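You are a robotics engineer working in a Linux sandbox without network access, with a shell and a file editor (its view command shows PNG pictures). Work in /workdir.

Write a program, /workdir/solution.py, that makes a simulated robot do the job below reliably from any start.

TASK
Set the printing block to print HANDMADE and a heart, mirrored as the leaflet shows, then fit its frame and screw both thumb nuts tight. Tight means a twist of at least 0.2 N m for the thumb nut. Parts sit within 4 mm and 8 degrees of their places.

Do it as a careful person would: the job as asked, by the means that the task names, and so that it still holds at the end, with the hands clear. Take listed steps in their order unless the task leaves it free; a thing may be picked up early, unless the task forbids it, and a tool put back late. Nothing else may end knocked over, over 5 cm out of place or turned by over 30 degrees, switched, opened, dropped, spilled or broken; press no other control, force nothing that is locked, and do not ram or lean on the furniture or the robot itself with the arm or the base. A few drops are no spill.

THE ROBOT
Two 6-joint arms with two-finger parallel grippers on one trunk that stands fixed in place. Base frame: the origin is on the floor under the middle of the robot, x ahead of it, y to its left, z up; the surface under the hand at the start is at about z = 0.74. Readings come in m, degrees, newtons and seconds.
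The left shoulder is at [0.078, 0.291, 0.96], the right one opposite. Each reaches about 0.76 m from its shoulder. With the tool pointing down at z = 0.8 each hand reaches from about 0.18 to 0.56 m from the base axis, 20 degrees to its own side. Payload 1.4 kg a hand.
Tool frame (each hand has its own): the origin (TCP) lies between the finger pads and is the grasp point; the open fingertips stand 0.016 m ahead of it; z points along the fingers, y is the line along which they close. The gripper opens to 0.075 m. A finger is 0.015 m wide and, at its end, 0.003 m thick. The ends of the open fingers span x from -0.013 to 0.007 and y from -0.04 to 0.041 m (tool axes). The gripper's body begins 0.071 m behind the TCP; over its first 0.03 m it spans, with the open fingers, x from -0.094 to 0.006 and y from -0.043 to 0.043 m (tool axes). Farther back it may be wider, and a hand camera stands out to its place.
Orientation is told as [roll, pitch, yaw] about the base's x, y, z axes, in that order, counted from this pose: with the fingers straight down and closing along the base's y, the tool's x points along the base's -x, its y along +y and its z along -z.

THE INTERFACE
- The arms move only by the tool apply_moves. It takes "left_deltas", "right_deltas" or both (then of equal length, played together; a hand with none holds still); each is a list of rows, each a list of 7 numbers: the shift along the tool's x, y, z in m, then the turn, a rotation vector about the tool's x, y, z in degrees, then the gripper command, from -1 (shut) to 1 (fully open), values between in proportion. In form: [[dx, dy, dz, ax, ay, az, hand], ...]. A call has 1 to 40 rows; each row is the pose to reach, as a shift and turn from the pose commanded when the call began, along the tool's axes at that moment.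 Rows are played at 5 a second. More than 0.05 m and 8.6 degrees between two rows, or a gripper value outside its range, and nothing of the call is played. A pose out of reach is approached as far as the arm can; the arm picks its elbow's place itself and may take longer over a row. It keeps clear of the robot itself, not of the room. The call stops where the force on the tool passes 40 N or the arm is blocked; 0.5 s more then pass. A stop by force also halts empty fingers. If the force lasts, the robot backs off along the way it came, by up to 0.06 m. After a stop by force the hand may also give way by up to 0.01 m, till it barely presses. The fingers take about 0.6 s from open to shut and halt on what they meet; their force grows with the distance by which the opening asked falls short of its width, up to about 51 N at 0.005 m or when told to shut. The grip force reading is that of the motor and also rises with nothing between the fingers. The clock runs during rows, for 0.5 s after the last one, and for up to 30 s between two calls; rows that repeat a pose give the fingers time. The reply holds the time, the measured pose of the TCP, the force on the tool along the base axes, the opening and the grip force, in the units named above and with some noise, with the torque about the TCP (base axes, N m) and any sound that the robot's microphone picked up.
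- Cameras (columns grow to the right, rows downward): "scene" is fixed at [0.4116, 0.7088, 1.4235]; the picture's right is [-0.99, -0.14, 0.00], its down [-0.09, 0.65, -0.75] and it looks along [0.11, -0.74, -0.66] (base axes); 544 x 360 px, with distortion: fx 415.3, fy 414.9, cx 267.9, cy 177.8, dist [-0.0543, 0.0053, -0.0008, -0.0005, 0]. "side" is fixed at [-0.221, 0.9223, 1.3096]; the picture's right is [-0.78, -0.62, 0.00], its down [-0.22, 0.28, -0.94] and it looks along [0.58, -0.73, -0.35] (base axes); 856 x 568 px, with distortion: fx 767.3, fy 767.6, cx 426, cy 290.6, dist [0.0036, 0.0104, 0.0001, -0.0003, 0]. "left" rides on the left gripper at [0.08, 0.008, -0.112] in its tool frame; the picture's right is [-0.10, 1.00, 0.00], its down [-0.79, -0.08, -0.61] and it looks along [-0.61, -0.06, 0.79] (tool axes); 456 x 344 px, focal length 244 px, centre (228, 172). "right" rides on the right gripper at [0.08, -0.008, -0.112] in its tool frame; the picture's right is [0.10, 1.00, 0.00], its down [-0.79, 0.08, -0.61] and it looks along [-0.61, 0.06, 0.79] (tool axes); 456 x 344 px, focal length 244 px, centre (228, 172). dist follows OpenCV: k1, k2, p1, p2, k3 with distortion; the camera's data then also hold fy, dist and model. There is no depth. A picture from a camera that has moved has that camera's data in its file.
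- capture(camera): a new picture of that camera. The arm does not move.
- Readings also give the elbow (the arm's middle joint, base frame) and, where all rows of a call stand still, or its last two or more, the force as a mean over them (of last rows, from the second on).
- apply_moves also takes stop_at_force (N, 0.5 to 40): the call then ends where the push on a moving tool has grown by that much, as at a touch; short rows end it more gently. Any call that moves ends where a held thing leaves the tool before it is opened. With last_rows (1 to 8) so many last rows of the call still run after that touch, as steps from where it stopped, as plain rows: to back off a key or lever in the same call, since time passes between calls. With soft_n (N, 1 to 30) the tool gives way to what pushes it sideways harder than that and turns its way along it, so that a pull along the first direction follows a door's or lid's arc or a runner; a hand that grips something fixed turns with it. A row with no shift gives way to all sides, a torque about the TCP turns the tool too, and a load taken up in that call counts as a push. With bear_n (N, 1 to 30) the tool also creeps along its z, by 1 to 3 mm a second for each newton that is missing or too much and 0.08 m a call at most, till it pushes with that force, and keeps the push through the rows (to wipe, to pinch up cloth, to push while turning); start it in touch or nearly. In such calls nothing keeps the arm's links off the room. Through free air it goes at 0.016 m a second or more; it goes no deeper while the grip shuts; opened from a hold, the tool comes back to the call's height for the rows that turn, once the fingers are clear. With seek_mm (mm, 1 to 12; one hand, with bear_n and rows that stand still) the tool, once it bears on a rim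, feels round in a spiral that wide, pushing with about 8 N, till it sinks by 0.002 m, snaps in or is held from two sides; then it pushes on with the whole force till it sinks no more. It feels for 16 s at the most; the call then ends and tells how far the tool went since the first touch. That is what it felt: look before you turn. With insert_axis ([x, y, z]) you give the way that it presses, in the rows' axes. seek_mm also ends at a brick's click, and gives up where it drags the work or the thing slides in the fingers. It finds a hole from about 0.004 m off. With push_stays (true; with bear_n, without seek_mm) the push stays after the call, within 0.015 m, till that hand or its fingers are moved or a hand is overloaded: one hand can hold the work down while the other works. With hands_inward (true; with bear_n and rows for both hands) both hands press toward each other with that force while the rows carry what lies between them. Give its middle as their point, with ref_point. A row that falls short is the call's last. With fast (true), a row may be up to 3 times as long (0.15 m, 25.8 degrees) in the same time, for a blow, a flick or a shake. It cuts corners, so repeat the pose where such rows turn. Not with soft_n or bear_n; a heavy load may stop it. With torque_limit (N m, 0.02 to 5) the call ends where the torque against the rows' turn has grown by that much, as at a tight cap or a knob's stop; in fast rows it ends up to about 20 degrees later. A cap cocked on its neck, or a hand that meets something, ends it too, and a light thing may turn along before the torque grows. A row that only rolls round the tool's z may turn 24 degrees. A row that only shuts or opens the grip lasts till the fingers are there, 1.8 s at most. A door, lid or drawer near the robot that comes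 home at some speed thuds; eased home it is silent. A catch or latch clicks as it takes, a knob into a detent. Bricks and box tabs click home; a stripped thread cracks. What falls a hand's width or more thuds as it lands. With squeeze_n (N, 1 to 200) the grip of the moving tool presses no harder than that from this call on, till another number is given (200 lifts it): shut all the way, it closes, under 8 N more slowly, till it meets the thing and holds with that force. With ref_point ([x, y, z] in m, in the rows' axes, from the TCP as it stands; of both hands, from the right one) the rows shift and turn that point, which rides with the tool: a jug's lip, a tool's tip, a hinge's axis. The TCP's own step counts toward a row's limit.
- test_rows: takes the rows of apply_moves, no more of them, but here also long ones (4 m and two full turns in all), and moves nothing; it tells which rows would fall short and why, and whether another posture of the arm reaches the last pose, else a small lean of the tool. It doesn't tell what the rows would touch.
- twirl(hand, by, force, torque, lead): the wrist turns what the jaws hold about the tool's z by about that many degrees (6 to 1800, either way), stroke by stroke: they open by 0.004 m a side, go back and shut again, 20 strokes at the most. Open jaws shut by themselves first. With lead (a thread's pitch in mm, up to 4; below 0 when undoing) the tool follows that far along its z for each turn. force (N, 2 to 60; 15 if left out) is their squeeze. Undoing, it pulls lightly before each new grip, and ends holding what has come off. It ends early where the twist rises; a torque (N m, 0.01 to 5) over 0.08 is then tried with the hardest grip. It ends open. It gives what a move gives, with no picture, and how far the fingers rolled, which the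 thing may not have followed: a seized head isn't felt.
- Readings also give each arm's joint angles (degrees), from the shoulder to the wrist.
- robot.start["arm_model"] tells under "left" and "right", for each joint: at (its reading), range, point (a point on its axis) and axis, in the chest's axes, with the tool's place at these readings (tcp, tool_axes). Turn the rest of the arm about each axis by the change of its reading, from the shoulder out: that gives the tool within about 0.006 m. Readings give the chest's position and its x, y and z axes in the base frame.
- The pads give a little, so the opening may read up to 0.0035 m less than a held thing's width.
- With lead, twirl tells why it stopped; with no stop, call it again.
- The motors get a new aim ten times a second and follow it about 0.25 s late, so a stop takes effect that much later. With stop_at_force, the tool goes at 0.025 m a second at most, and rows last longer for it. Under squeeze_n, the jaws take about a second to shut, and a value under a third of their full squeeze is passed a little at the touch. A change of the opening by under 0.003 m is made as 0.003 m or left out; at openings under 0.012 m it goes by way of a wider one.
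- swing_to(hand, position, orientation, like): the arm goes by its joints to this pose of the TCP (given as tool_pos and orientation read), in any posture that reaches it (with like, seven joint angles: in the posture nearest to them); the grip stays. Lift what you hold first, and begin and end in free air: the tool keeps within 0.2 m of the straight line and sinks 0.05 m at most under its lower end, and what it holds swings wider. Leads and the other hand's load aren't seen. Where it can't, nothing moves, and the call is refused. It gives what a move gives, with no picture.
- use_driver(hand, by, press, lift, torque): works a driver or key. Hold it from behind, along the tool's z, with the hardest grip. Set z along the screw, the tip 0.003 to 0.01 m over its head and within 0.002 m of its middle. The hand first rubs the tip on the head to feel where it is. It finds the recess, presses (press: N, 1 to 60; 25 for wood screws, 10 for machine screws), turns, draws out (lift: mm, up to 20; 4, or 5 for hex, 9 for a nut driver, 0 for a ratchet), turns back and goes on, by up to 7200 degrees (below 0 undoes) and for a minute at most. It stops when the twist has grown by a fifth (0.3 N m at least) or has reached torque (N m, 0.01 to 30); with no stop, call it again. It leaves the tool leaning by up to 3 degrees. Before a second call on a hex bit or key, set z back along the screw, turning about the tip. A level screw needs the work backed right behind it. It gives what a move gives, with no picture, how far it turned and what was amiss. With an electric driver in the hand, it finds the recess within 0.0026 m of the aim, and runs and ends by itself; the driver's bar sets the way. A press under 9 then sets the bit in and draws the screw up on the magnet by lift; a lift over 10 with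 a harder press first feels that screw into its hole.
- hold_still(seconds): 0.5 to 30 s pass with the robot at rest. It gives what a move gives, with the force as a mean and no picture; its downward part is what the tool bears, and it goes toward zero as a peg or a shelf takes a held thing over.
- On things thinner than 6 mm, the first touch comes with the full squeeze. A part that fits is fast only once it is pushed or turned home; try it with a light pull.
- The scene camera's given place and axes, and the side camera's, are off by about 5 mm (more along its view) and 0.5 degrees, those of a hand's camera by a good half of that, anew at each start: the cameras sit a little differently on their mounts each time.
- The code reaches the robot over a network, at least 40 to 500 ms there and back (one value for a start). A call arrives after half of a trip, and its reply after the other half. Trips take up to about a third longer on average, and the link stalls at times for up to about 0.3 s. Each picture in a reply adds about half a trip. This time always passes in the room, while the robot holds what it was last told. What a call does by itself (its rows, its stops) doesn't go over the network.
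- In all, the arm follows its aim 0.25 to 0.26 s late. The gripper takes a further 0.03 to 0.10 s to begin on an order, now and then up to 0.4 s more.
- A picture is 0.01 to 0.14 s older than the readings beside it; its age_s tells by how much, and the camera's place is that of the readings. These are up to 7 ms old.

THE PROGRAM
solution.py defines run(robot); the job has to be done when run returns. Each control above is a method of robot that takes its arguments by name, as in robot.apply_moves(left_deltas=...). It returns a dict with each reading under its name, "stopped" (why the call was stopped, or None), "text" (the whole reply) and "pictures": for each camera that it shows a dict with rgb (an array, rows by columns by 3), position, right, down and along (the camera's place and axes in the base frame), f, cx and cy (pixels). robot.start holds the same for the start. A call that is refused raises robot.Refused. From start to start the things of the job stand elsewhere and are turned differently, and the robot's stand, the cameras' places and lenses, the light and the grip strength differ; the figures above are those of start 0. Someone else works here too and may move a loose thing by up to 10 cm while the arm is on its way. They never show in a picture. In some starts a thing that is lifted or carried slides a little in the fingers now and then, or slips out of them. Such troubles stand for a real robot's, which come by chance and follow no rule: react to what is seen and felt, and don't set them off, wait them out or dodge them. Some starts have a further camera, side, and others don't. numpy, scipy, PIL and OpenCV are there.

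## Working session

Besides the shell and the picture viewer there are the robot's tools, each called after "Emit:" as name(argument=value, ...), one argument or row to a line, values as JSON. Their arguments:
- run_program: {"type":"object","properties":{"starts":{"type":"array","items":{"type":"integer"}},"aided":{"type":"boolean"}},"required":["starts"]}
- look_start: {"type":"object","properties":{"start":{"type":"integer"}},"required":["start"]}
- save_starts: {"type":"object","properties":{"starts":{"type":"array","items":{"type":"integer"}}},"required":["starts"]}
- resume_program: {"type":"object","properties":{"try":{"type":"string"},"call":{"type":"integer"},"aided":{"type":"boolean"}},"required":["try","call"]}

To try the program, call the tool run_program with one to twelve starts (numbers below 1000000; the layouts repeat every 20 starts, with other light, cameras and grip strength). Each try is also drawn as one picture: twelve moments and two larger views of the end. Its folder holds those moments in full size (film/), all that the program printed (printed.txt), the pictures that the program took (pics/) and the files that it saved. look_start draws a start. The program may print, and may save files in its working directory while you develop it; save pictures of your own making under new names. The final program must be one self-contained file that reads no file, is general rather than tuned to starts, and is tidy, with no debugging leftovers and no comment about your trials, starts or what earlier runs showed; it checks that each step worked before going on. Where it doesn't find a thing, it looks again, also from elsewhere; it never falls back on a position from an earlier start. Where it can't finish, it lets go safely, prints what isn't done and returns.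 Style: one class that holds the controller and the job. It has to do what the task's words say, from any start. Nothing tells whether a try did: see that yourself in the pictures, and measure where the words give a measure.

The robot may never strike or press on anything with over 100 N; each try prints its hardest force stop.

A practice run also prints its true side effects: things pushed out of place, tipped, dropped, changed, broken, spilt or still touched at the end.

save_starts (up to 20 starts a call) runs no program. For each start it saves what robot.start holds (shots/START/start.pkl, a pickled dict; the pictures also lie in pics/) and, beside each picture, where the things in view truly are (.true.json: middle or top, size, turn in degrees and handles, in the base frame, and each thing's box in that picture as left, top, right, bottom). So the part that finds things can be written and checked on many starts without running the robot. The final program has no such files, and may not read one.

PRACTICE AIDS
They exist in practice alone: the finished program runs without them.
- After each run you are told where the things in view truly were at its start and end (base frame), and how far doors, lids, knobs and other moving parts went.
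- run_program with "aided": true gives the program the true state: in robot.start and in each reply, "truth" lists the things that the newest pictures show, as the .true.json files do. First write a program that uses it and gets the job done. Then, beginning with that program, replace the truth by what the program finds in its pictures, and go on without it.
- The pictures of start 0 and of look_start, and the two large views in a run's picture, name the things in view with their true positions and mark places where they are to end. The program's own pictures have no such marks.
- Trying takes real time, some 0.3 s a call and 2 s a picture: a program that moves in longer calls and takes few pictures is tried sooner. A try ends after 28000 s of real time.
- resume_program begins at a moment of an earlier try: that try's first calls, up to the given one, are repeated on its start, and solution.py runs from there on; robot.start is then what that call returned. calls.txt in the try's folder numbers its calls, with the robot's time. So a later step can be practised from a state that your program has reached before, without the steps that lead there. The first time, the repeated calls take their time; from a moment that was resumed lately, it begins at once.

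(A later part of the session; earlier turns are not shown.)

View /workdir/tmp/m437.png

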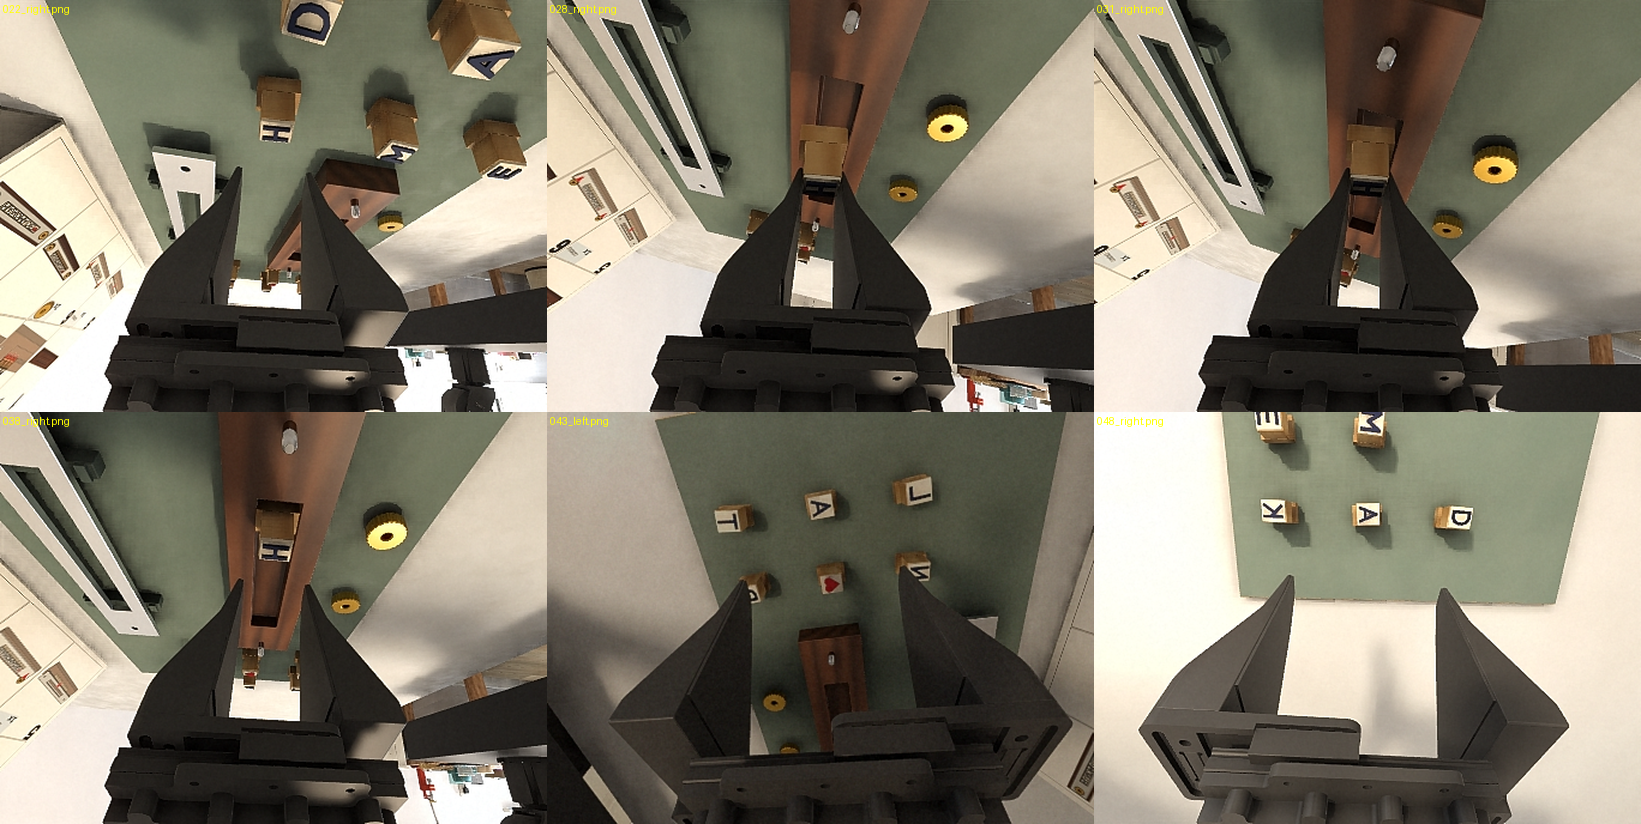

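```bash
cd /workdir && ls src && wc -l src/* && cat src/p8_job.py
```

```text
p0_head.py
p1_geom.py
p2_vision.py
p3_search.py
p4_arms.py
p5_look.py
p6_plan.py
p7_hand.py
p8_job.py
    20 src/p0_head.py
   317 src/p1_geom.py
   193 src/p2_vision.py
   185 src/p3_search.py
   211 src/p4_arms.py
   295 src/p5_look.py
   141 src/p6_plan.py
    88 src/p7_hand.py
   488 src/p8_job.py
  1938 total
class Job:
    # ------------------------------------------------------------------ searching

    def survey(self):
        """Looks over the whole board, each half with the hand on that side."""
        for arm in self.arms:
            for x, y, distance in (-80, 120, 0.13), (-30, 215, 0.11), (45, 215, 0.09):
                self.inspect(apply(self.board.pose, (x * MM, y * MM * arm.side, 0)), distance, (0,), [arm])

    def viewpoint(self, arm, points, distance, headings, leans=VIEW_LEANS, busy=None):
        """The cost and the pose of this arm's best view of one of these points from this far, clear of a busy hand."""
        poses = np.array([shift(*point) @ hand_pose((0, 0, 0), heading, lean, 0, (10, 0, distance / MM))
                          for point, heading, lean in product(points, headings, leans)])
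        costs = self.strain(arm, poses, 0.01) + 2 * poses[:, 2, :3] @ (-0.33, 0, 0.94)
        costs += 0.1 * poses[:, 0, 0] + 0.3 * arm.parked
        if busy:
            gaps = self.hand_gaps(poses, busy)
            costs += np.where(gaps > 25 * MM, np.exp(-gaps / (30 * MM)), np.inf)
        return costs.min(), poses[np.argmin(costs)]

    def inspect(self, point, distance, headings=range(-90, 91, 30), arms=None, leans=VIEW_LEANS):
        """Looks at a point from about this far above, with the empty hand that suits best. Returns the view, if any."""
        views = [(*self.viewpoint(arm, [point], distance, headings, leans), arm)
                 for arm in arms or self.arms if not arm.held]
        cost, pose, arm = min(views, key=lambda entry: entry[0], default=(np.inf, None, None))
        if np.isinf(cost):
            return None
        arm.grip = FULL_OPENING
        self.travel(arm, pose)
        return self.look(arm, search=True)

    def search_nearby(self, leans=VIEW_LEANS):
        """Looks where the lost things were last, and closely at the blocks whose letters are unread."""
        for body in list(self.bodies):
            if body.lost or body.kind == "block" and not body.sureness:
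                point = self.place_of(body)[:3, 3] * [1, 1, 0] + [0, 0, 30 * MM]
                self.inspect(point, 0.11 if body.lost else 0.06, leans=leans)

    def search_from_afar(self):
        """Checks the map with the fixed camera while both arms are parked, and looks closely at what it lacks."""
        for arm in self.arms:
            self.park(arm)
        view = self.make_view(self.capture("scene"), self.scene_camera, np.eye(4))
        self.register_anew(view)
        for kind in ("holder", "frame"):
            self.add_strays(view, kind)
        for pixel in [pixel for kind in ("block", "nut") for pixel in self.stray_blobs(view, self.scene(), kind)[:3]]:
            self.inspect(self.ground_point(view, pixel, 20 * MM), 0.11)

    def seek(self, find, name):
        """Searches in one way after another until find() gives something."""
        for search in self.search_nearby, self.search_from_afar, self.survey, partial(self.search_nearby, SLANTED):
            if not find():
                search()
        if not find():
            raise Trouble(f"the {name} is not found")
        return find()

    def approach(self, arm, goal, body):
        """Travels to the pose goal() near the holder and looks at this thing; again if the goal has moved."""
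        for _ in range(3):
            aimed = goal()
            self.travel(arm, aimed)
            self.sight(arm, body, self.holder)
            if np.linalg.norm(step_to(aimed, goal())[:3]) < 8 * MM:
                return
        raise Trouble("the holder does not stay in its place")

    def other(self, arm):
        return self.arms[arm is self.arms[0]]

    # ------------------------------------------------------------------ the type

    def row(self):
        """The blocks that stand in the slot, from the robot's right to its left."""
        blocks = [block for block in self.of_kind("block") if block.parent is self.holder]
        return sorted(blocks, key=lambda block: block.pose[1, 3])

    def block_in(self, number):
        """The right block, if it stands in the slot at about this place."""
        return next((block for block in self.row() if block.letter == TYPE[number]
                     and abs(block.pose[1, 3] - PLACES[number][1, 3]) < 8 * MM), None)

    def block_in_way(self, number):
        """The last of the blocks that are in or over the slot from this place on."""
        places = {block: apply(inverse(self.holder.pose) @ self.place_of(block), block.shape.middle) / MM
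                  for block in self.of_kind("block")}
        set_before = [self.block_in(before) for before in range(number)]
        first = PLACES[number][1, 3] / MM - 8
        return max((block for block, (x, y, _) in places.items() if abs(x) < 32 and first < y < 128
                    and block not in set_before), key=lambda block: places[block][1], default=None)

    def loose_block(self, letter):
        """A block with this letter, or else one that has fallen over, so that its letter can't be read."""
        blocks = [block for block in self.of_kind("block") if block.parent is None
                  and (block.letter == letter if block.sureness else tilt_of(block.pose) > 25 * DEG)]
        return max(blocks, key=lambda block: (block.sureness > 0, block.pose[1, 3]), default=None)

    def set_block(self, number):
        """Brings the next block to its place; one that is in the way or has fallen over is first stood on the board."""
        in_way = self.block_in_way(number)
        block = in_way or self.seek(lambda: self.loose_block(TYPE[number]), f"{TYPE[number]} block")
        self.row_checked = False
        arm = self.fetch(block, [self.holder.pose @ PLACES[number]], direct=block.sureness > 0 and not in_way)
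        if arm:
            self.insert(arm, number)

    def insert(self, arm, number):
        """Pushes the row up from its open end, dips one edge of the foot into the slot,
        slides it to the wall, and lowers the block along that wall."""
        block, along = arm.held, {0: 1.5, len(TYPE) - 1: -1.6}.get(number, -0.4)
        before = self.block_in(number - 1) if number else None
        beside = 9 + max(0.0, (before.pose - PLACES[number - 1])[1, 3] / MM) if before else 0.0

        def tool(x, y, z, pitch=0.0):
            """The tool's pose with the block this far from the slot's mouth (mm) and its near edge dipped (degrees)."""
            mouth = raised(PLACES[number], HOLDER_TOP - SLOT_FLOOR)
            offset = shift(x * MM, (y + along) * MM, z * MM) @ turn(0, -pitch * DEG, 0)
            return self.holder.pose @ mouth @ offset @ inverse(block.pose)

        self.approach(arm, lambda: tool(2, beside, 38, 10), block)
        for _ in range(4):
            if number and finger_margin(inverse(block.pose)) < 0.7 * MM:
                raise Trouble("the fingers would catch the next block")
            self.settle(arm, tool(2.5, beside, 10, 15), 2.5 * MM)
            self.sight(arm, block, self.holder)
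            self.glide(arm, tool(3, 0, 6, 15), tool(3, 0, -0.3, 15), tool(-4, 0, -1.2, 15), tool(-4, 0, -3.2, 9),
                       tool(-3, 0, -8, 4), pace=4 * MM, free=False)
            if step_to(tool(0, 0, -8, 4), arm.hand.pose)[2] < 3.5 * MM:
                break
            self.glide(arm, tool(0, 1, 10, 4), pace=6 * MM, free=False)
            self.sight(arm, block, self.holder)
        else:
            raise Trouble("the block did not enter the slot")
        self.glide(arm, tool(0, 0, -12.7), pace=4 * MM, free=False)
        self.release(arm, shift(0, (inverse(self.holder.pose) @ self.place_of(block))[1, 3], SLOT_FLOOR), self.holder)
        block.shape, block.covariance = SHAPES["type"], None
        self.close_up_row(block)
        view = self.look(arm)
        if any(other.shown and not other.agreement for other in self.row()):
            self.check_row()
        elif view.fitted:
            self.close_up_row(block)

    def close_up_row(self, pusher):
        """Moves the blocks of the map's row as far as this one must have pushed them."""
        row = self.row()
        middle = row.index(pusher)
        for side, blocks in (-1, row[middle::-1]), (1, row[middle:]):
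            for inner, outer in zip(blocks, blocks[1:]):
                reach = max(side * outer.pose[1, 3], side * inner.pose[1, 3] + BLOCK_WIDTH)
                outer.pose = shift(0, side * reach, SLOT_FLOOR)

    def read_row(self):
        """Reads the row from the robot's side, where a block's height and its place along the slot show apart.
        Returns the last view and the blocks that none of the views showed at their places."""
        view, doubtful = None, {block: number for number in range(len(TYPE)) if (block := self.block_in(number))}
        for distance, heading in (0.07, 0), (0.05, 20), (0.09, -20):
            seen = self.inspect(apply(self.holder.pose, (0, 0, PAD_TOP)), distance, (heading,))
            if seen and seen.fitted:
                view = seen
                doubtful = {block: number for block, number in doubtful.items()
                            if not block.agreement or abs(block.pose[1, 3] - PLACES[number][1, 3]) > 3.6 * MM}
                if not doubtful:
                    break
        if not view:
            raise Trouble("there is no view of the row")
        return view, list(doubtful)

    def check_row(self):
        """Blocks that don't stand right count as loose again, and so will be set anew."""
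        view, wrong = self.read_row()
        for block in wrong:
            self.reparent(block, None, None)
            block.shape, block.sureness = SHAPES["block"], 0.0
            self.refit(view, block, spread(2, 3, 5, 4, 4, 2))
            if self.coverage(view, self.scene(), block)[0] < 0:
                self.lose(block)
        if wrong:
            raise Trouble("a block does not stand right")
        self.row_checked = True

    # ------------------------------------------------------------------ the frame

    def fit_frame(self):
        frame = self.seek(lambda: None if self.frame.lost else self.frame, "frame")
        frame.pose = frame.pose @ turn(0, 0, np.pi * (frame.pose[0, 0] < 0))
        holes = apply(inverse(self.holder.pose) @ frame.pose, STUDS) - STUDS
        if np.abs(holes[:, :2]).max() < 2 * MM and holes[:, 2].max() < FRAME_TOP:
            frame.pose, frame.parent = shift(0, 0, HOLDER_TOP), self.holder
        elif arm := self.fetch(frame, [raised(self.holder.pose, HOLDER_TOP)], 14 * MM):
            self.lower_frame(arm)
            self.release(arm, shift(0, 0, HOLDER_TOP), self.holder)

    def drag_stroke(self, heading, lean, tilt):
        """The tool's first and last pose in drawing the frame to its lane, as low as the things under it allow."""
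        middle = apply(self.frame.pose, self.frame.shape.middle)
        aside = apply(inverse(self.holder.pose), middle)[0]
        outward, way = self.holder.pose[:3, 0] * np.sign(aside), FRAME_LANE - abs(aside)
        window = shift(*middle[:2]) @ turn(0, 0, yaw_of(self.frame.pose))
        first, last = (window @ hand_pose((0, 0, 0), heading, lean, tilt + more, FINGERTIP) for more in (0, 15))
        offsets = np.array([outward * out + [0, 0, up] for up in range(-6, 60, 2) for out in (0, 2.5, 5)]) * MM
        gaps = self.gaps(np.array([shift(*offset) @ first for offset in offsets]), skin(hand_shape(0)), self.frame)
        offset = offsets[np.argmax(gaps > min(1.2 * MM, gaps.max() - MM))]
        return np.array([shift(*offset) @ first, shift(*outward * way) @ raised(last, offset[2])])

    def drag_frame(self):
        """Draws a frame that lies against the holder away from it, with the shut fingers in its window."""
        x, y, _ = np.abs(apply(inverse(self.holder.pose), self.frame.pose[:3, 3]))
        options = list(product(self.arms, (-90, 90), (-50, -40, -25), (0, 10)))
        costs = [self.strain(arm, self.drag_stroke(heading, lean, tilt), 55 * MM).sum() + tilt / 10 - lean / 40
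                 for arm, heading, lean, tilt in options]
        if x > FRAME_LANE - 13 * MM or y > 0.15 or np.isinf(min(costs)):
            return
        arm, *posture = options[np.argmin(costs)]
        arm.grip = 30 * MM
        self.travel(arm, raised(self.drag_stroke(*posture)[0], 55 * MM))
        self.sight(arm, self.frame)
        if self.frame.agreement > 0.6:
            self.set_opening(arm, 0)
            first, last = self.drag_stroke(*posture)
            self.glide(arm, raised(first, 30 * MM), first, last, pace=6 * MM, free=False)
            self.rise(arm, HOVER)

    def press_frame(self):
        """Presses both ends of the frame down; if they are not felt at their seats, the frame counts as loose again."""
        for _ in range(2):
            heights = [self.press_end(arm) for arm in self.arms]
            if np.abs(heights).max() < 3 * MM:
                self.frame.pose, self.frame.covariance = shift(0, 0, HOLDER_TOP), spread(0.4, 0.4, 0, 0, 0, 0.2)
                self.frame_pressed = True
                return
        self.reparent(self.frame, None, None)
        self.refit(self.look(self.arms[-1]), self.frame, spread(3, 3, 8, 3, 3, 1))
        raise Trouble("the frame does not lie flat on the holder")

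    def press_end(self, arm):
        """Presses this arm's end of the frame with the shut fingers, which rub it to and fro if it hangs on the stud.
        Returns how far above its seat that end lies."""
        poses = np.array([hand_pose((0, 90 * arm.side, FRAME_TOP / MM), heading, -20, 0, FINGERTIP)
                          for heading in range(-60, 61, 30)])
        pose = poses[np.argmin(self.strain(arm, self.holder.pose @ poses))]
        arm.grip = 0
        self.approach(arm, lambda: self.holder.pose @ raised(pose, 25 * MM), self.holder)
        for retries in 2, 1, 0:
            self.glide(arm, self.holder.pose @ raised(pose, -8 * MM), pace=6 * MM, free=False, stop_at_force=22)
            give = GIVE_PER_NEWTON * self.reply[arm.name + "_contact_force"][2]
            height = step_to(self.holder.pose @ pose, arm.hand.pose)[2] + give
            if height < 3 * MM or not retries:
                break
            strokes = [self.holder.pose @ shift(x, y, height - 1.5 * MM) @ pose for x, y in RUBBING]
            self.glide(arm, *strokes, pace=6 * MM, free=False)
        self.rise(arm, HOVER)
        return height

    def lower_frame(self, arm):
        """Lets the frame down over the type and then onto the studs, with the other hand's camera watching.
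        Where it is caught, it is lifted a little and aimed anew."""
        frame, level = self.frame, PAD_TOP
        row = shift(-0.3 * MM, np.mean([block.pose[1, 3] for block in self.row()]))

        def seat(height):
            return raised(self.holder.pose @ row if level == PAD_TOP else self.holder.pose, height)

        def holes():
            """How far the frame's two holes are from their seats."""
            return apply(inverse(seat(0)) @ self.place_of(frame), STUDS) - STUDS

        self.travel(arm, seat(level + 18 * MM) @ inverse(frame.pose))
        helper = self.watch_end(arm)
        self.watch(helper, arm)
        for attempt in range(30):
            self.settle(arm, seat(level + 2.5 * MM) @ inverse(frame.pose))
            self.watch(helper, arm)
            if np.linalg.norm(holes()[:, :2], axis=1).max() > (1.3 + 0.5 * (attempt % 3)) * MM:
                continue
            self.glide(arm, seat(level - 7 * MM) @ inverse(frame.pose), pace=3 * MM, free=False)
            self.watch(helper, arm)
            if holes()[:, 2].max() < STUD_TOP - 1.8 * MM:
                return
            level = STUD_TOP if holes()[:, 2].max() < STUD_TOP + 2.5 * MM else PAD_TOP
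        raise Trouble("the frame did not go onto the studs")

    def watch_end(self, arm):
        """Brings the other hand's camera to its end of the holder, and returns that arm."""
        helper = self.other(arm)
        points = apply(self.holder.pose, [(0, helper.side * y * MM, 40 * MM) for y in (115, 135, 155)])
        cost, pose = self.viewpoint(helper, points, 0.06, (-15, 0, 15), busy=arm)
        if np.isinf(cost):
            raise Trouble("the other hand has no view of the holder")
        helper.grip = FULL_OPENING
        self.cross(helper, pose)
        return helper

    def watch(self, helper, arm):
        """Measures how the frame lies in the hand, and with the other hand's camera where it is over the holder."""
        self.frame.covariance = spread(1.5, 1.5, 1, 1, 1, 0.4)
        self.look(arm)
        self.frame.covariance = spread(1.5, 1.5, 0.7, 0.3, 0.3, 0.3)
        self.sight(helper, self.frame, self.holder)

    # ------------------------------------------------------------------ the thumb nuts

    def stud(self, arm, height=0.0):
        """The place at this height on the stud at this arm's end of the holder."""
        return self.holder.pose @ shift(0, arm.side * STUDS[0, 1], height)

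    def nut_on(self, arm):
        on_holder = [nut for nut in self.of_kind("nut") if nut.parent is self.holder]
        return next((nut for nut in on_holder if nut.pose[1, 3] * arm.side > 0), None)

    def loose_nut(self, arm):
        loose = [nut for nut in self.of_kind("nut") if nut.parent is None]
        return max(loose, key=lambda nut: nut.pose[1, 3] * arm.side, default=None)

    def is_tight(self, arm):
        return self.twists[arm.name] > SURELY_TIGHT

    def start_nut(self, arm):
        """Sets a nut on this arm's stud, aiming anew until the stud's tip has entered it."""
        if self.of_kind("nut", lost=True):
            self.search_nearby()
        nut = self.seek(lambda: self.nut_on(arm) or self.loose_nut(arm), "thumb nut")
        turns = np.array([turn(0, 0, yaw * DEG) for yaw in range(0, 360, 30)])
        if nut.parent or not self.fetch(nut, list(self.stud(arm, STUD_TOP) @ turns), 10 * MM, arm):
            return
        heading = turns[np.argmin(self.strain(arm, self.stud(arm, STUD_TOP) @ turns @ inverse(nut.pose)))]

        def tool(height):
            return self.stud(arm, STUD_TOP + height * MM) @ heading @ inverse(nut.pose)

        self.approach(arm, lambda: tool(14), nut)
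        for _ in range(6):
            self.settle(arm, tool(3))
            self.glide(arm, tool(-5), pace=3 * MM, free=False)
            self.sight(arm, nut, self.holder)
            places = [self.place_of(nut)[:3, 3], self.stud(arm, THREAD_TOP)[:3, 3]]
            seen, wanted = apply(inverse(arm.hand.pose @ arm.mount), places)
            if np.linalg.norm(seen * wanted[2] / seen[2] - wanted) < 1.3 * MM and abs(seen[2] - wanted[2]) < 4.5 * MM:
                self.release(arm, shift(0, arm.side * STUDS[0, 1], THREAD_TOP), self.holder)
                self.sight(arm, nut)
                return
            if nut.agreement < 0.45:
                raise Trouble("the nut has tilted in the fingers")
        raise Trouble("the nut did not go onto its stud")

    def widest_stroke(self, arm):
        """The tool's first and last pose, seen from the stud, in the longest clockwise stroke that the arm can make."""
        poses = np.array([[hand_pose((0, 0, 50.5), heading, lean) for heading in range(180, -180, -10)]
                          for lean in (0, -10, -20)])
        strains = self.strain(arm, self.stud(arm) @ poses, 20 * MM)
        for count in range(18, 5, -1):
            costs = np.array([np.convolve(row, np.ones(count), "valid") for row in strains])
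            if np.isfinite(costs.min()):
                lean, first = np.unravel_index(np.argmin(costs), costs.shape)
                return poses[lean, first], poses[lean, first + count - 1]
        raise Trouble("the arm has no room to turn the nut")

    def hold_holder(self, arm):
        """Grips the holder at this arm's end and presses it down, so that it can't turn."""
        pose = hand_pose((0, 99 * arm.side, 10), -90 * arm.side, -25, 0, FINGERTIP)
        arm.grip = FULL_OPENING
        self.cross(arm, self.holder.pose @ raised(pose, HOVER))
        self.sight(arm, self.holder)
        self.settle(arm, self.holder.pose @ pose)
        self.close_on(arm, self.holder, 60 * MM, 45)
        self.glide(arm, self.holder.pose @ raised(pose, -6 * MM), free=False)

    def tighten(self, arm):
        """Turns the nut down stroke by stroke with a light grip, and at its seat twists it with the hardest one.
        Between two strokes the hand turns back above the nut and is aimed anew."""
        nut, (first, last), snug, height = self.nut_on(arm), self.widest_stroke(arm), False, np.inf
        arm.grip = NUT_WIDTH + 2 * FINGER_ROOM
        for pose in last, first:
            self.approach(arm, lambda pose=pose: self.stud(arm, 20 * MM) @ pose, self.holder)
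        self.hold_holder(self.other(arm))
        for _ in range(40):
            self.sight(arm, self.holder)
            snug, height = snug or nut.pose[2, 3] > height - 0.15 * MM, nut.pose[2, 3]
            self.settle(arm, self.stud(arm) @ first, 2.5 * MM)
            if snug and height < FRAME_TOP + 1.5 * MM:
                self.twists[arm.name] = self.twist(arm, nut, first)
            else:
                self.stroke(arm, nut, last)
            snug = bool(self.reply["stopped"]) or self.twists[arm.name] > 0.12
            self.set_opening(arm, NUT_WIDTH + 2 * FINGER_ROOM)
            self.rise(arm, 20 * MM)
            if self.is_tight(arm):
                return
            self.glide(arm, self.stud(arm, 20 * MM) @ first, pace=65 * MM, fast=True)
        raise Trouble("the nut does not get tight")

    def stroke(self, arm, nut, end):
        """Turns the nut with a light grip until the tool has this pose or the nut is snug."""
        start = arm.hand.pose
        self.close_on(arm, nut, NUT_WIDTH, 22)
        self.glide(arm, self.stud(arm) @ end, pace=65 * MM, free=False, fast=True, torque_limit=0.15)
        sunk = THREAD_PITCH * abs(step_to(start, arm.hand.pose)[5]) / (2 * np.pi)
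        nut.pose = raised(nut.pose, -np.clip(nut.pose[2, 3] - FRAME_TOP, 0, sunk))

    def twist(self, arm, nut, start):
        """Turns the nut on in small steps until it is well tight. Returns the twist beyond the wrist's own friction."""
        def torque_at(angle):
            self.glide(arm, self.stud(arm) @ turn(0, 0, -angle * DEG) @ start, pace=12 * MM, free=False)
            return self.reply[arm.name + "_ft_torque"][2]

        friction, largest = np.mean([torque_at(3), torque_at(6)]), 0.0
        self.close_on(arm, nut, NUT_WIDTH, 200)
        for angle in range(10, 47, 4):
            largest = max(largest, torque_at(angle) - friction)
            if largest > WELL_TIGHT:
                break
        return largest

    # ------------------------------------------------------------------ the whole job

    def check_result(self):
        if self.read_row()[1]:
            raise Trouble("the type does not read right")
        self.result_checked = True

    def open_steps(self):
        """The steps that remain, in their order: what each is called, and what does it."""
        framed = self.frame.parent is self.holder
        steps = [("find the holder", not self.holder.lost, partial(self.seek, lambda: not self.holder.lost, "holder"))]
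        steps += [(f"set the {letter} in place {number + 1}", framed or self.block_in(number),
                   partial(self.set_block, number)) for number, letter in enumerate(TYPE)]
        steps += [("check the row", self.row_checked, self.check_row), ("fit the frame", framed, self.fit_frame),
                  ("press the frame down", self.frame_pressed, self.press_frame)]
        steps += [(f"set the {arm.name} nut on its stud", self.nut_on(arm) or self.is_tight(arm),
                   partial(self.start_nut, arm)) for arm in self.arms]
        steps += [(f"screw the {arm.name} nut tight", self.is_tight(arm), partial(self.tighten, arm))
                  for arm in self.arms]
        steps += [("check the finished block", self.result_checked, self.check_result)]
        return [(name, action) for name, done, action in steps if not done]

    def free_hands(self):
        """Gets each hand empty and up, wherever the last step has left it."""
        for arm in self.arms:
            if arm.held:
                self.rise(arm, HOVER)
            elif arm.hand.pose[2, 3] < TRAVEL_HEIGHT:
                if arm.grip < arm.opening - 3 * MM or arm.opening < 15 * MM:
                    self.set_opening(arm, max(arm.opening + 2 * FINGER_ROOM, 30 * MM))
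                self.rise(arm, HOVER)
        for arm in self.arms:
            if arm.held:
                self.seek(lambda: not self.holder.lost, "holder")
                self.put_down(arm, self.nearest_spot(arm))

    def attempt(self, name, *actions):
        """Does these actions in turn. Returns whether all went well."""
        try:
            for action in actions:
                action()
        except (Trouble, self.robot.Refused, ValueError, IndexError, cv2.error) as trouble:
            self.report(name, trouble)
            return False
        return True

    def report(self, name, trouble):
        print(f"An attempt to {name} failed: {trouble}.")

    def work(self):
        """Does step after step. Where one keeps failing, the map is checked; in the end it is given up."""
        attempts = Counter()
        while (steps := self.open_steps()) and attempts[steps[0][0]] < 14:
            name, action = steps[0]
            attempts[name] += 1
            checks = (self.search_from_afar, self.survey) if attempts[name] in (6, 10) else (action,)
            self.attempt(name, self.free_hands, *checks)

    def run(self):
        if self.attempt("find the kit", self.find_kit):
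            self.attempt("look over the board", self.survey)
            self.work()
            self.attempt("clear the hands", self.free_hands)
            for arm in self.arms:
                self.attempt("park an arm", partial(self.park, arm))
            undone = [name for name, _ in self.open_steps()]
        else:
            undone = ["the whole job"]
        print(f"Not done: {'; '.join(undone)}." if undone else
              "The printing block is set. Twist on the nuts: {left:.2f} and {right:.2f} N m.".format(**self.twists))


def run(robot):
    PrintingBlockSetter(robot).run()
```

```bash
cd /workdir && cat src/p6_plan.py && cat src/p7_hand.py
```

```text
class Plan:
    # ------------------------------------------------------------------ planning

    def gaps(self, poses, points, ignored=None, floor=True):
        """How near these points come, in each of these poses, to the floor and to the things that lie about."""
        world = points @ poses[:, :3, :3].swapaxes(1, 2) + poses[:, None, :3, 3]
        gaps = (world[..., 2] - self.floor_at(world)).min(1) if floor else np.ones(len(poses))
        rows = np.nonzero(world[..., 2] < 0.09)[0]
        world = world[world[..., 2] < 0.09]
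        for body in self.scene():
            if body is not ignored and body is not self.board and all(link.kind != "hand" for link in self.chain(body)):
                local = apply(inverse(self.place_of(body)), world)
                near = np.linalg.norm(local - body.shape.middle, axis=1) < body.shape.radius + 0.03
                for part in body.shape.parts if near.any() else ():
                    np.minimum.at(gaps, rows[near], (local[near] @ part.planes[:, :3].T + part.planes[:, 3]).max(1))
        return gaps

    def hand_gaps(self, poses, other):
        """How near a hand in each of these poses comes to the other hand."""
        points = skin(hand_shape(75))[::3]
        local = np.array([apply(inverse(other.hand.pose) @ pose, points) for pose in poses])
        return np.min([(local @ part.planes[:, :3].T + part.planes[:, 3]).max(2).min(1)
                       for part in other.hand.shape.parts[:len(HAND_BOXES)]], axis=0)

    def route(self, arm, goal, height):
        """Joint angles from here to there, with the shoulder holding the tool at this height or more on the way."""
        path = np.vstack([[arm.aim] * 5, np.linspace(arm.aim, goal, 30), [goal] * 5])
        first, last = self.true_pose(arm, path)[[0, -1], 2, 3]
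        wanted = np.interp(np.arange(40), [0, 5, 34, 39], [first, max(first, height), max(last, height), last])
        for _ in range(3):
            tool = self.true_pose(arm, path)[:, :3, 3]
            path[:, 1] += (tool[:, 2] - wanted) / np.linalg.norm(tool[:, :2] - arm.links[0, :2], axis=1)
        return path

    def travel(self, arm, pose):
        """Goes to a pose in free air, over whatever is in the way, once the other arm is parked."""
        for other in self.arms:
            if other is not arm:
                self.park(other)
        self.cross(arm, pose)

    def cross(self, arm, pose):
        goal = self.joints_for(arm, pose)
        if self.room(arm, goal) < DEG:
            raise Trouble("a pose is out of reach")
        points, clear = arm.hand.shape.corners, TRAVEL_HEIGHT + 15 * MM * (arm.held is self.frame)
        if arm.held:
            points = np.vstack([points, apply(arm.held.pose, arm.held.shape.corners)])
        for height in np.arange(80, 200, 8) * MM:
            path = self.route(arm, goal, height)
            poses = self.true_pose(arm, path)
            if (points @ poses[5:35, 2, :3].T + poses[5:35, 2, 3]).min() > clear:
                break
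        steps = np.array([step_to(*pair) for pair in zip(poses, poses[1:])])
        lengths = np.max([np.linalg.norm(steps[:, :3], axis=1) / (28 * MM),
                          np.linalg.norm(steps[:, 3:], axis=1) / (6 * DEG),
                          np.abs(np.diff(path[:, :5], axis=0)).max(1) / (5 * DEG)], axis=0)
        rows = np.r_[0, np.cumsum(lengths + 1e-6)]
        times = eased(int(1.5 * rows[-1]) + 1) * rows[-1]
        arm.parked = False
        self.play(arm, np.column_stack([np.interp(times, rows, angles) for angles in path.T]))

    def park(self, arm):
        if not arm.parked:
            self.cross(arm, arm.park)
            arm.parked = True

    def strain(self, arm, poses, lift=0.04):
        """What it costs this arm to work at these tool poses and above them; infinite out of reach."""
        room = np.minimum(*(self.room(arm, self.joints_for(arm, raised(poses, height))) for height in (0, lift)))
        return np.where(room > 4 * DEG, 1.5 * np.exp(-room / (8 * DEG)), np.inf)

    def spots(self, body):
        """Free places on the board where a part can be set down and gripped anew."""
        places = [self.board.pose @ shift(x * MM, y * MM) for x, y in product((-128, -100, 21), range(-160, 161, 20))]
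        yaws = (0, 180) if body.kind == "frame" else (0, 90, 180, 270)
        poses = np.array([place @ turn(0, 0, yaw * DEG) for place in places for yaw in yaws])
        if body.kind == "frame":
            poses = np.vstack([poses, [raised(cradle.pose, CRADLE_TOP) for cradle in self.of_kind("cradle")]])
        return list(poses[self.gaps(poses, skin(body.shape), body, False) > np.where(poses[:, 2, 3] > 0, -MM, 12 * MM)])

    def nearest_spot(self, arm):
        """The free place at which this arm can most easily set down what it holds."""
        spots = np.array(self.spots(arm.held))
        tools = spots @ inverse(arm.held.pose)
        ways = [np.linalg.norm(step_to(arm.hand.pose, tool) * [3, 3, 3, 1, 1, 1]) for tool in tools]
        cramped = self.gaps(tools, skin(hand_shape(round(arm.opening / MM) + 14)), arm.held) < 0
        costs = self.strain(arm, tools) + ways + 3 * cramped + 2 * (spots[:, 2, 3] < MM)
        return spots[np.argmin(costs)]

    def plan(self, body, goals, headroom, last_arm, direct):
        """The first move of the cheapest way to bring a part to one of these poses:
        the arm, the grip, and the spot at which to set it down, or None if that move ends at the goal.
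        Returns None if there is no way."""
        grips = GRIPS[body.kind]
        holds = np.array([grip.pose for grip in grips])
        for spots in ([], self.spots(body)):
            states = np.array([self.place_of(body)] + spots + [raised(goal, headroom) for goal in goals])
            final = np.arange(len(states)) > len(spots)
            tools = states[:, None] @ holds
            approaches = states[final, None] @ APPROACHES.get(body.kind, np.eye(4)) @ holds
            slant = np.arccos(np.clip(-tools[..., 2, :3] @ WEDGE, -1, 1))
            costs = np.where(slant < 70 * DEG, 0.5 * slant ** 2 + [grip.cost / 2 for grip in grips], np.inf)[:, None]
            costs = costs + np.where(final[:, None, None], np.array([grip.fitting for grip in grips]).T, 0)
            for number, arm in enumerate(self.arms):
                costs[final, number] += self.strain(arm, approaches, 0.028) / 2 if last_arm in (arm, None) else np.inf
                usable = np.isfinite(costs[:, number])
                costs[:, number][usable] += self.strain(arm, tools[usable])
            costs += np.linalg.norm(states[:, :3, 3] - states[0, :3, 3], axis=1)[:, None, None] * ~final[:, None, None]
            costs[0] += [0.2 * body.tried.count(grip) if direct or np.isinf(grip.fitting).all() else np.inf
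                         for grip in grips]
            costs, checked = costs.reshape(len(states), -1), set()
            while moves := self.cheapest_moves(costs, final, 3 if spots else 1):
                fresh = {(state, action) for start, action, end in moves for state in (start, end)} - checked
                if not fresh:
                    _, action, end = moves[0]
                    spot = None if final[end] else states[end]
                    return self.arms[action // len(grips)], grips[action % len(grips)], spot
                for state, action in fresh:
                    grip = grips[action % len(grips)]
                    openings = [round((grip.width + 2 * room) / MM) for room in (0, FINGER_ROOM)]
                    points = np.vstack([skin(hand_shape(opening)) for opening in openings])
                    gap = self.gaps(tools[state, action % len(grips)][None], points, body)[0]
                    costs[state, action] += np.inf if gap < 0.3 * MM else 0.4 * np.exp(-gap / (2 * MM))
                checked |= fresh
        return None

    @staticmethod
    def cheapest_moves(costs, final, most):
        """The cheapest chain of moves from state 0 to a final one, given what each action costs in each state."""
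        values = [np.where(final, 0.0, np.inf)]
        for _ in range(most):
            values.append(np.where(final, 0.0, (1.5 + costs + (costs + values[-1][:, None]).min(0)).min(1)))
        moves, state = [], 0
        while np.isfinite(values.pop()[state]) and not final[state]:
            onward = costs + values[-1][:, None]
            action = np.argmin(costs[state] + onward.min(0))
            moves.append((state, action, np.argmin(onward[:, action])))
            state = moves[-1][2]
        return moves

class Handling:
    # ------------------------------------------------------------------ taking and setting down

    def reparent(self, body, parent, covariance):
        body.pose = inverse(self.place_of(parent)) @ self.place_of(body)
        body.parent, body.covariance = parent, covariance

    def detach(self, arm):
        body, arm.held = arm.held, None
        self.reparent(body, None, spread(2, 2, 2, 3, 3, 3))
        return body

    def release(self, arm, rest, parent=None):
        """Opens the fingers round a part that then lies in this pose on its parent, and draws the hand up."""
        body = self.detach(arm)
        body.pose, body.parent = rest, parent
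        body.covariance = 50 * self.unrest(body)
        self.set_opening(arm, body.width + 2 * FINGER_ROOM)
        self.rise(arm, HOVER)

    def sight(self, arm, *bodies, search=False):
        """Looks, and makes sure that these things show where the map has them; if not, they count as lost."""
        for _ in range(2):
            view = self.look(arm, search)
            missing = [body for body in bodies if not view.fitted or body.lost or body.shown < 4
                       or body.agreement < (0.25 if body is self.holder else 0.3 if body is arm.held else 0.4)]
            if not missing:
                return
        for body in missing:
            if not any(body is other.held for other in self.arms):
                self.lose(body)
        raise Trouble(f"the {missing[0].kind} is not seen where it should be")

    def close_on(self, arm, body, width, squeeze):
        """Shuts the fingers on a thing; it counts as lost if they don't stop at its width."""
        self.set_opening(arm, 0, squeeze)
        if not -4.5 * MM < arm.opening - width < 2 * MM:
            self.lose(body)
            raise Trouble(f"the fingers did not close on the {body.kind}")

    def pick(self, arm, body, grip):
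        arm.grip, planned = min(grip.width + 2 * FINGER_ROOM, FULL_OPENING), self.place_of(body)
        body.tried.append(grip)
        self.travel(arm, raised(planned @ grip.pose, HOVER))
        self.sight(arm, body, search=True)
        change = step_to(planned, self.place_of(body))
        if np.linalg.norm(change[:3]) > 10 * MM or np.linalg.norm(change[3:]) > 15 * DEG:
            raise Trouble(f"the {body.kind} lies otherwise than planned")
        goal = self.place_of(body) @ grip.pose
        self.settle(arm, goal, 2.5 * MM if body.kind == "frame" else 1.3 * MM)
        if body.kind == "frame":
            self.glide(arm, raised(goal, -3 * MM), free=False)
        before = arm.hand.pose
        self.close_on(arm, body, grip.width, SQUEEZE[body.kind])
        arm.held, body.width = body, arm.opening
        held = inverse(moved(before, 0.7 * step_to(before, arm.hand.pose))) @ self.place_of(body)
        body.pose, body.parent = shift(0, -apply(held, body.shape.middle)[1]) @ held, arm.hand
        body.shape, body.covariance = SHAPES[body.kind], spread(1, 0.7, 1, 1, 1.5, 1)
        self.rise(arm, HOVER)
        if body.kind == "frame":
            self.look(arm)

    def put_down(self, arm, spot):
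        body = arm.held
        self.travel(arm, raised(spot, HOVER) @ inverse(body.pose))
        self.look(arm, search=True)
        if spot[2, 3] < MM and self.gaps(spot[None], skin(body.shape), body, False)[0] < 3 * MM:
            raise Trouble("something is in the way")
        tool = spot @ inverse(body.pose)
        lift = max(0, -apply(tool, arm.hand.shape.corners)[:, 2].min())
        self.glide(arm, raised(tool, lift - 0.7 * MM), pace=8 * MM, free=False)
        self.release(arm, spot)
        self.look(arm)

    def fetch(self, body, goals, headroom=0.0, last_arm=None, direct=True):
        """Takes up a part. Returns the arm if it can carry it to a goal; else sets it down for a better grip."""
        move = self.plan(body, goals, headroom, last_arm, direct)
        if move is None:
            if body is self.frame:
                self.drag_frame()
            self.lose(body)
            raise Trouble(f"the {body.kind} can't be gripped where it seems to lie")
        arm, grip, spot = move
        self.pick(arm, body, grip)
        if spot is None:
            return arm
        return self.put_down(arm, spot)
```

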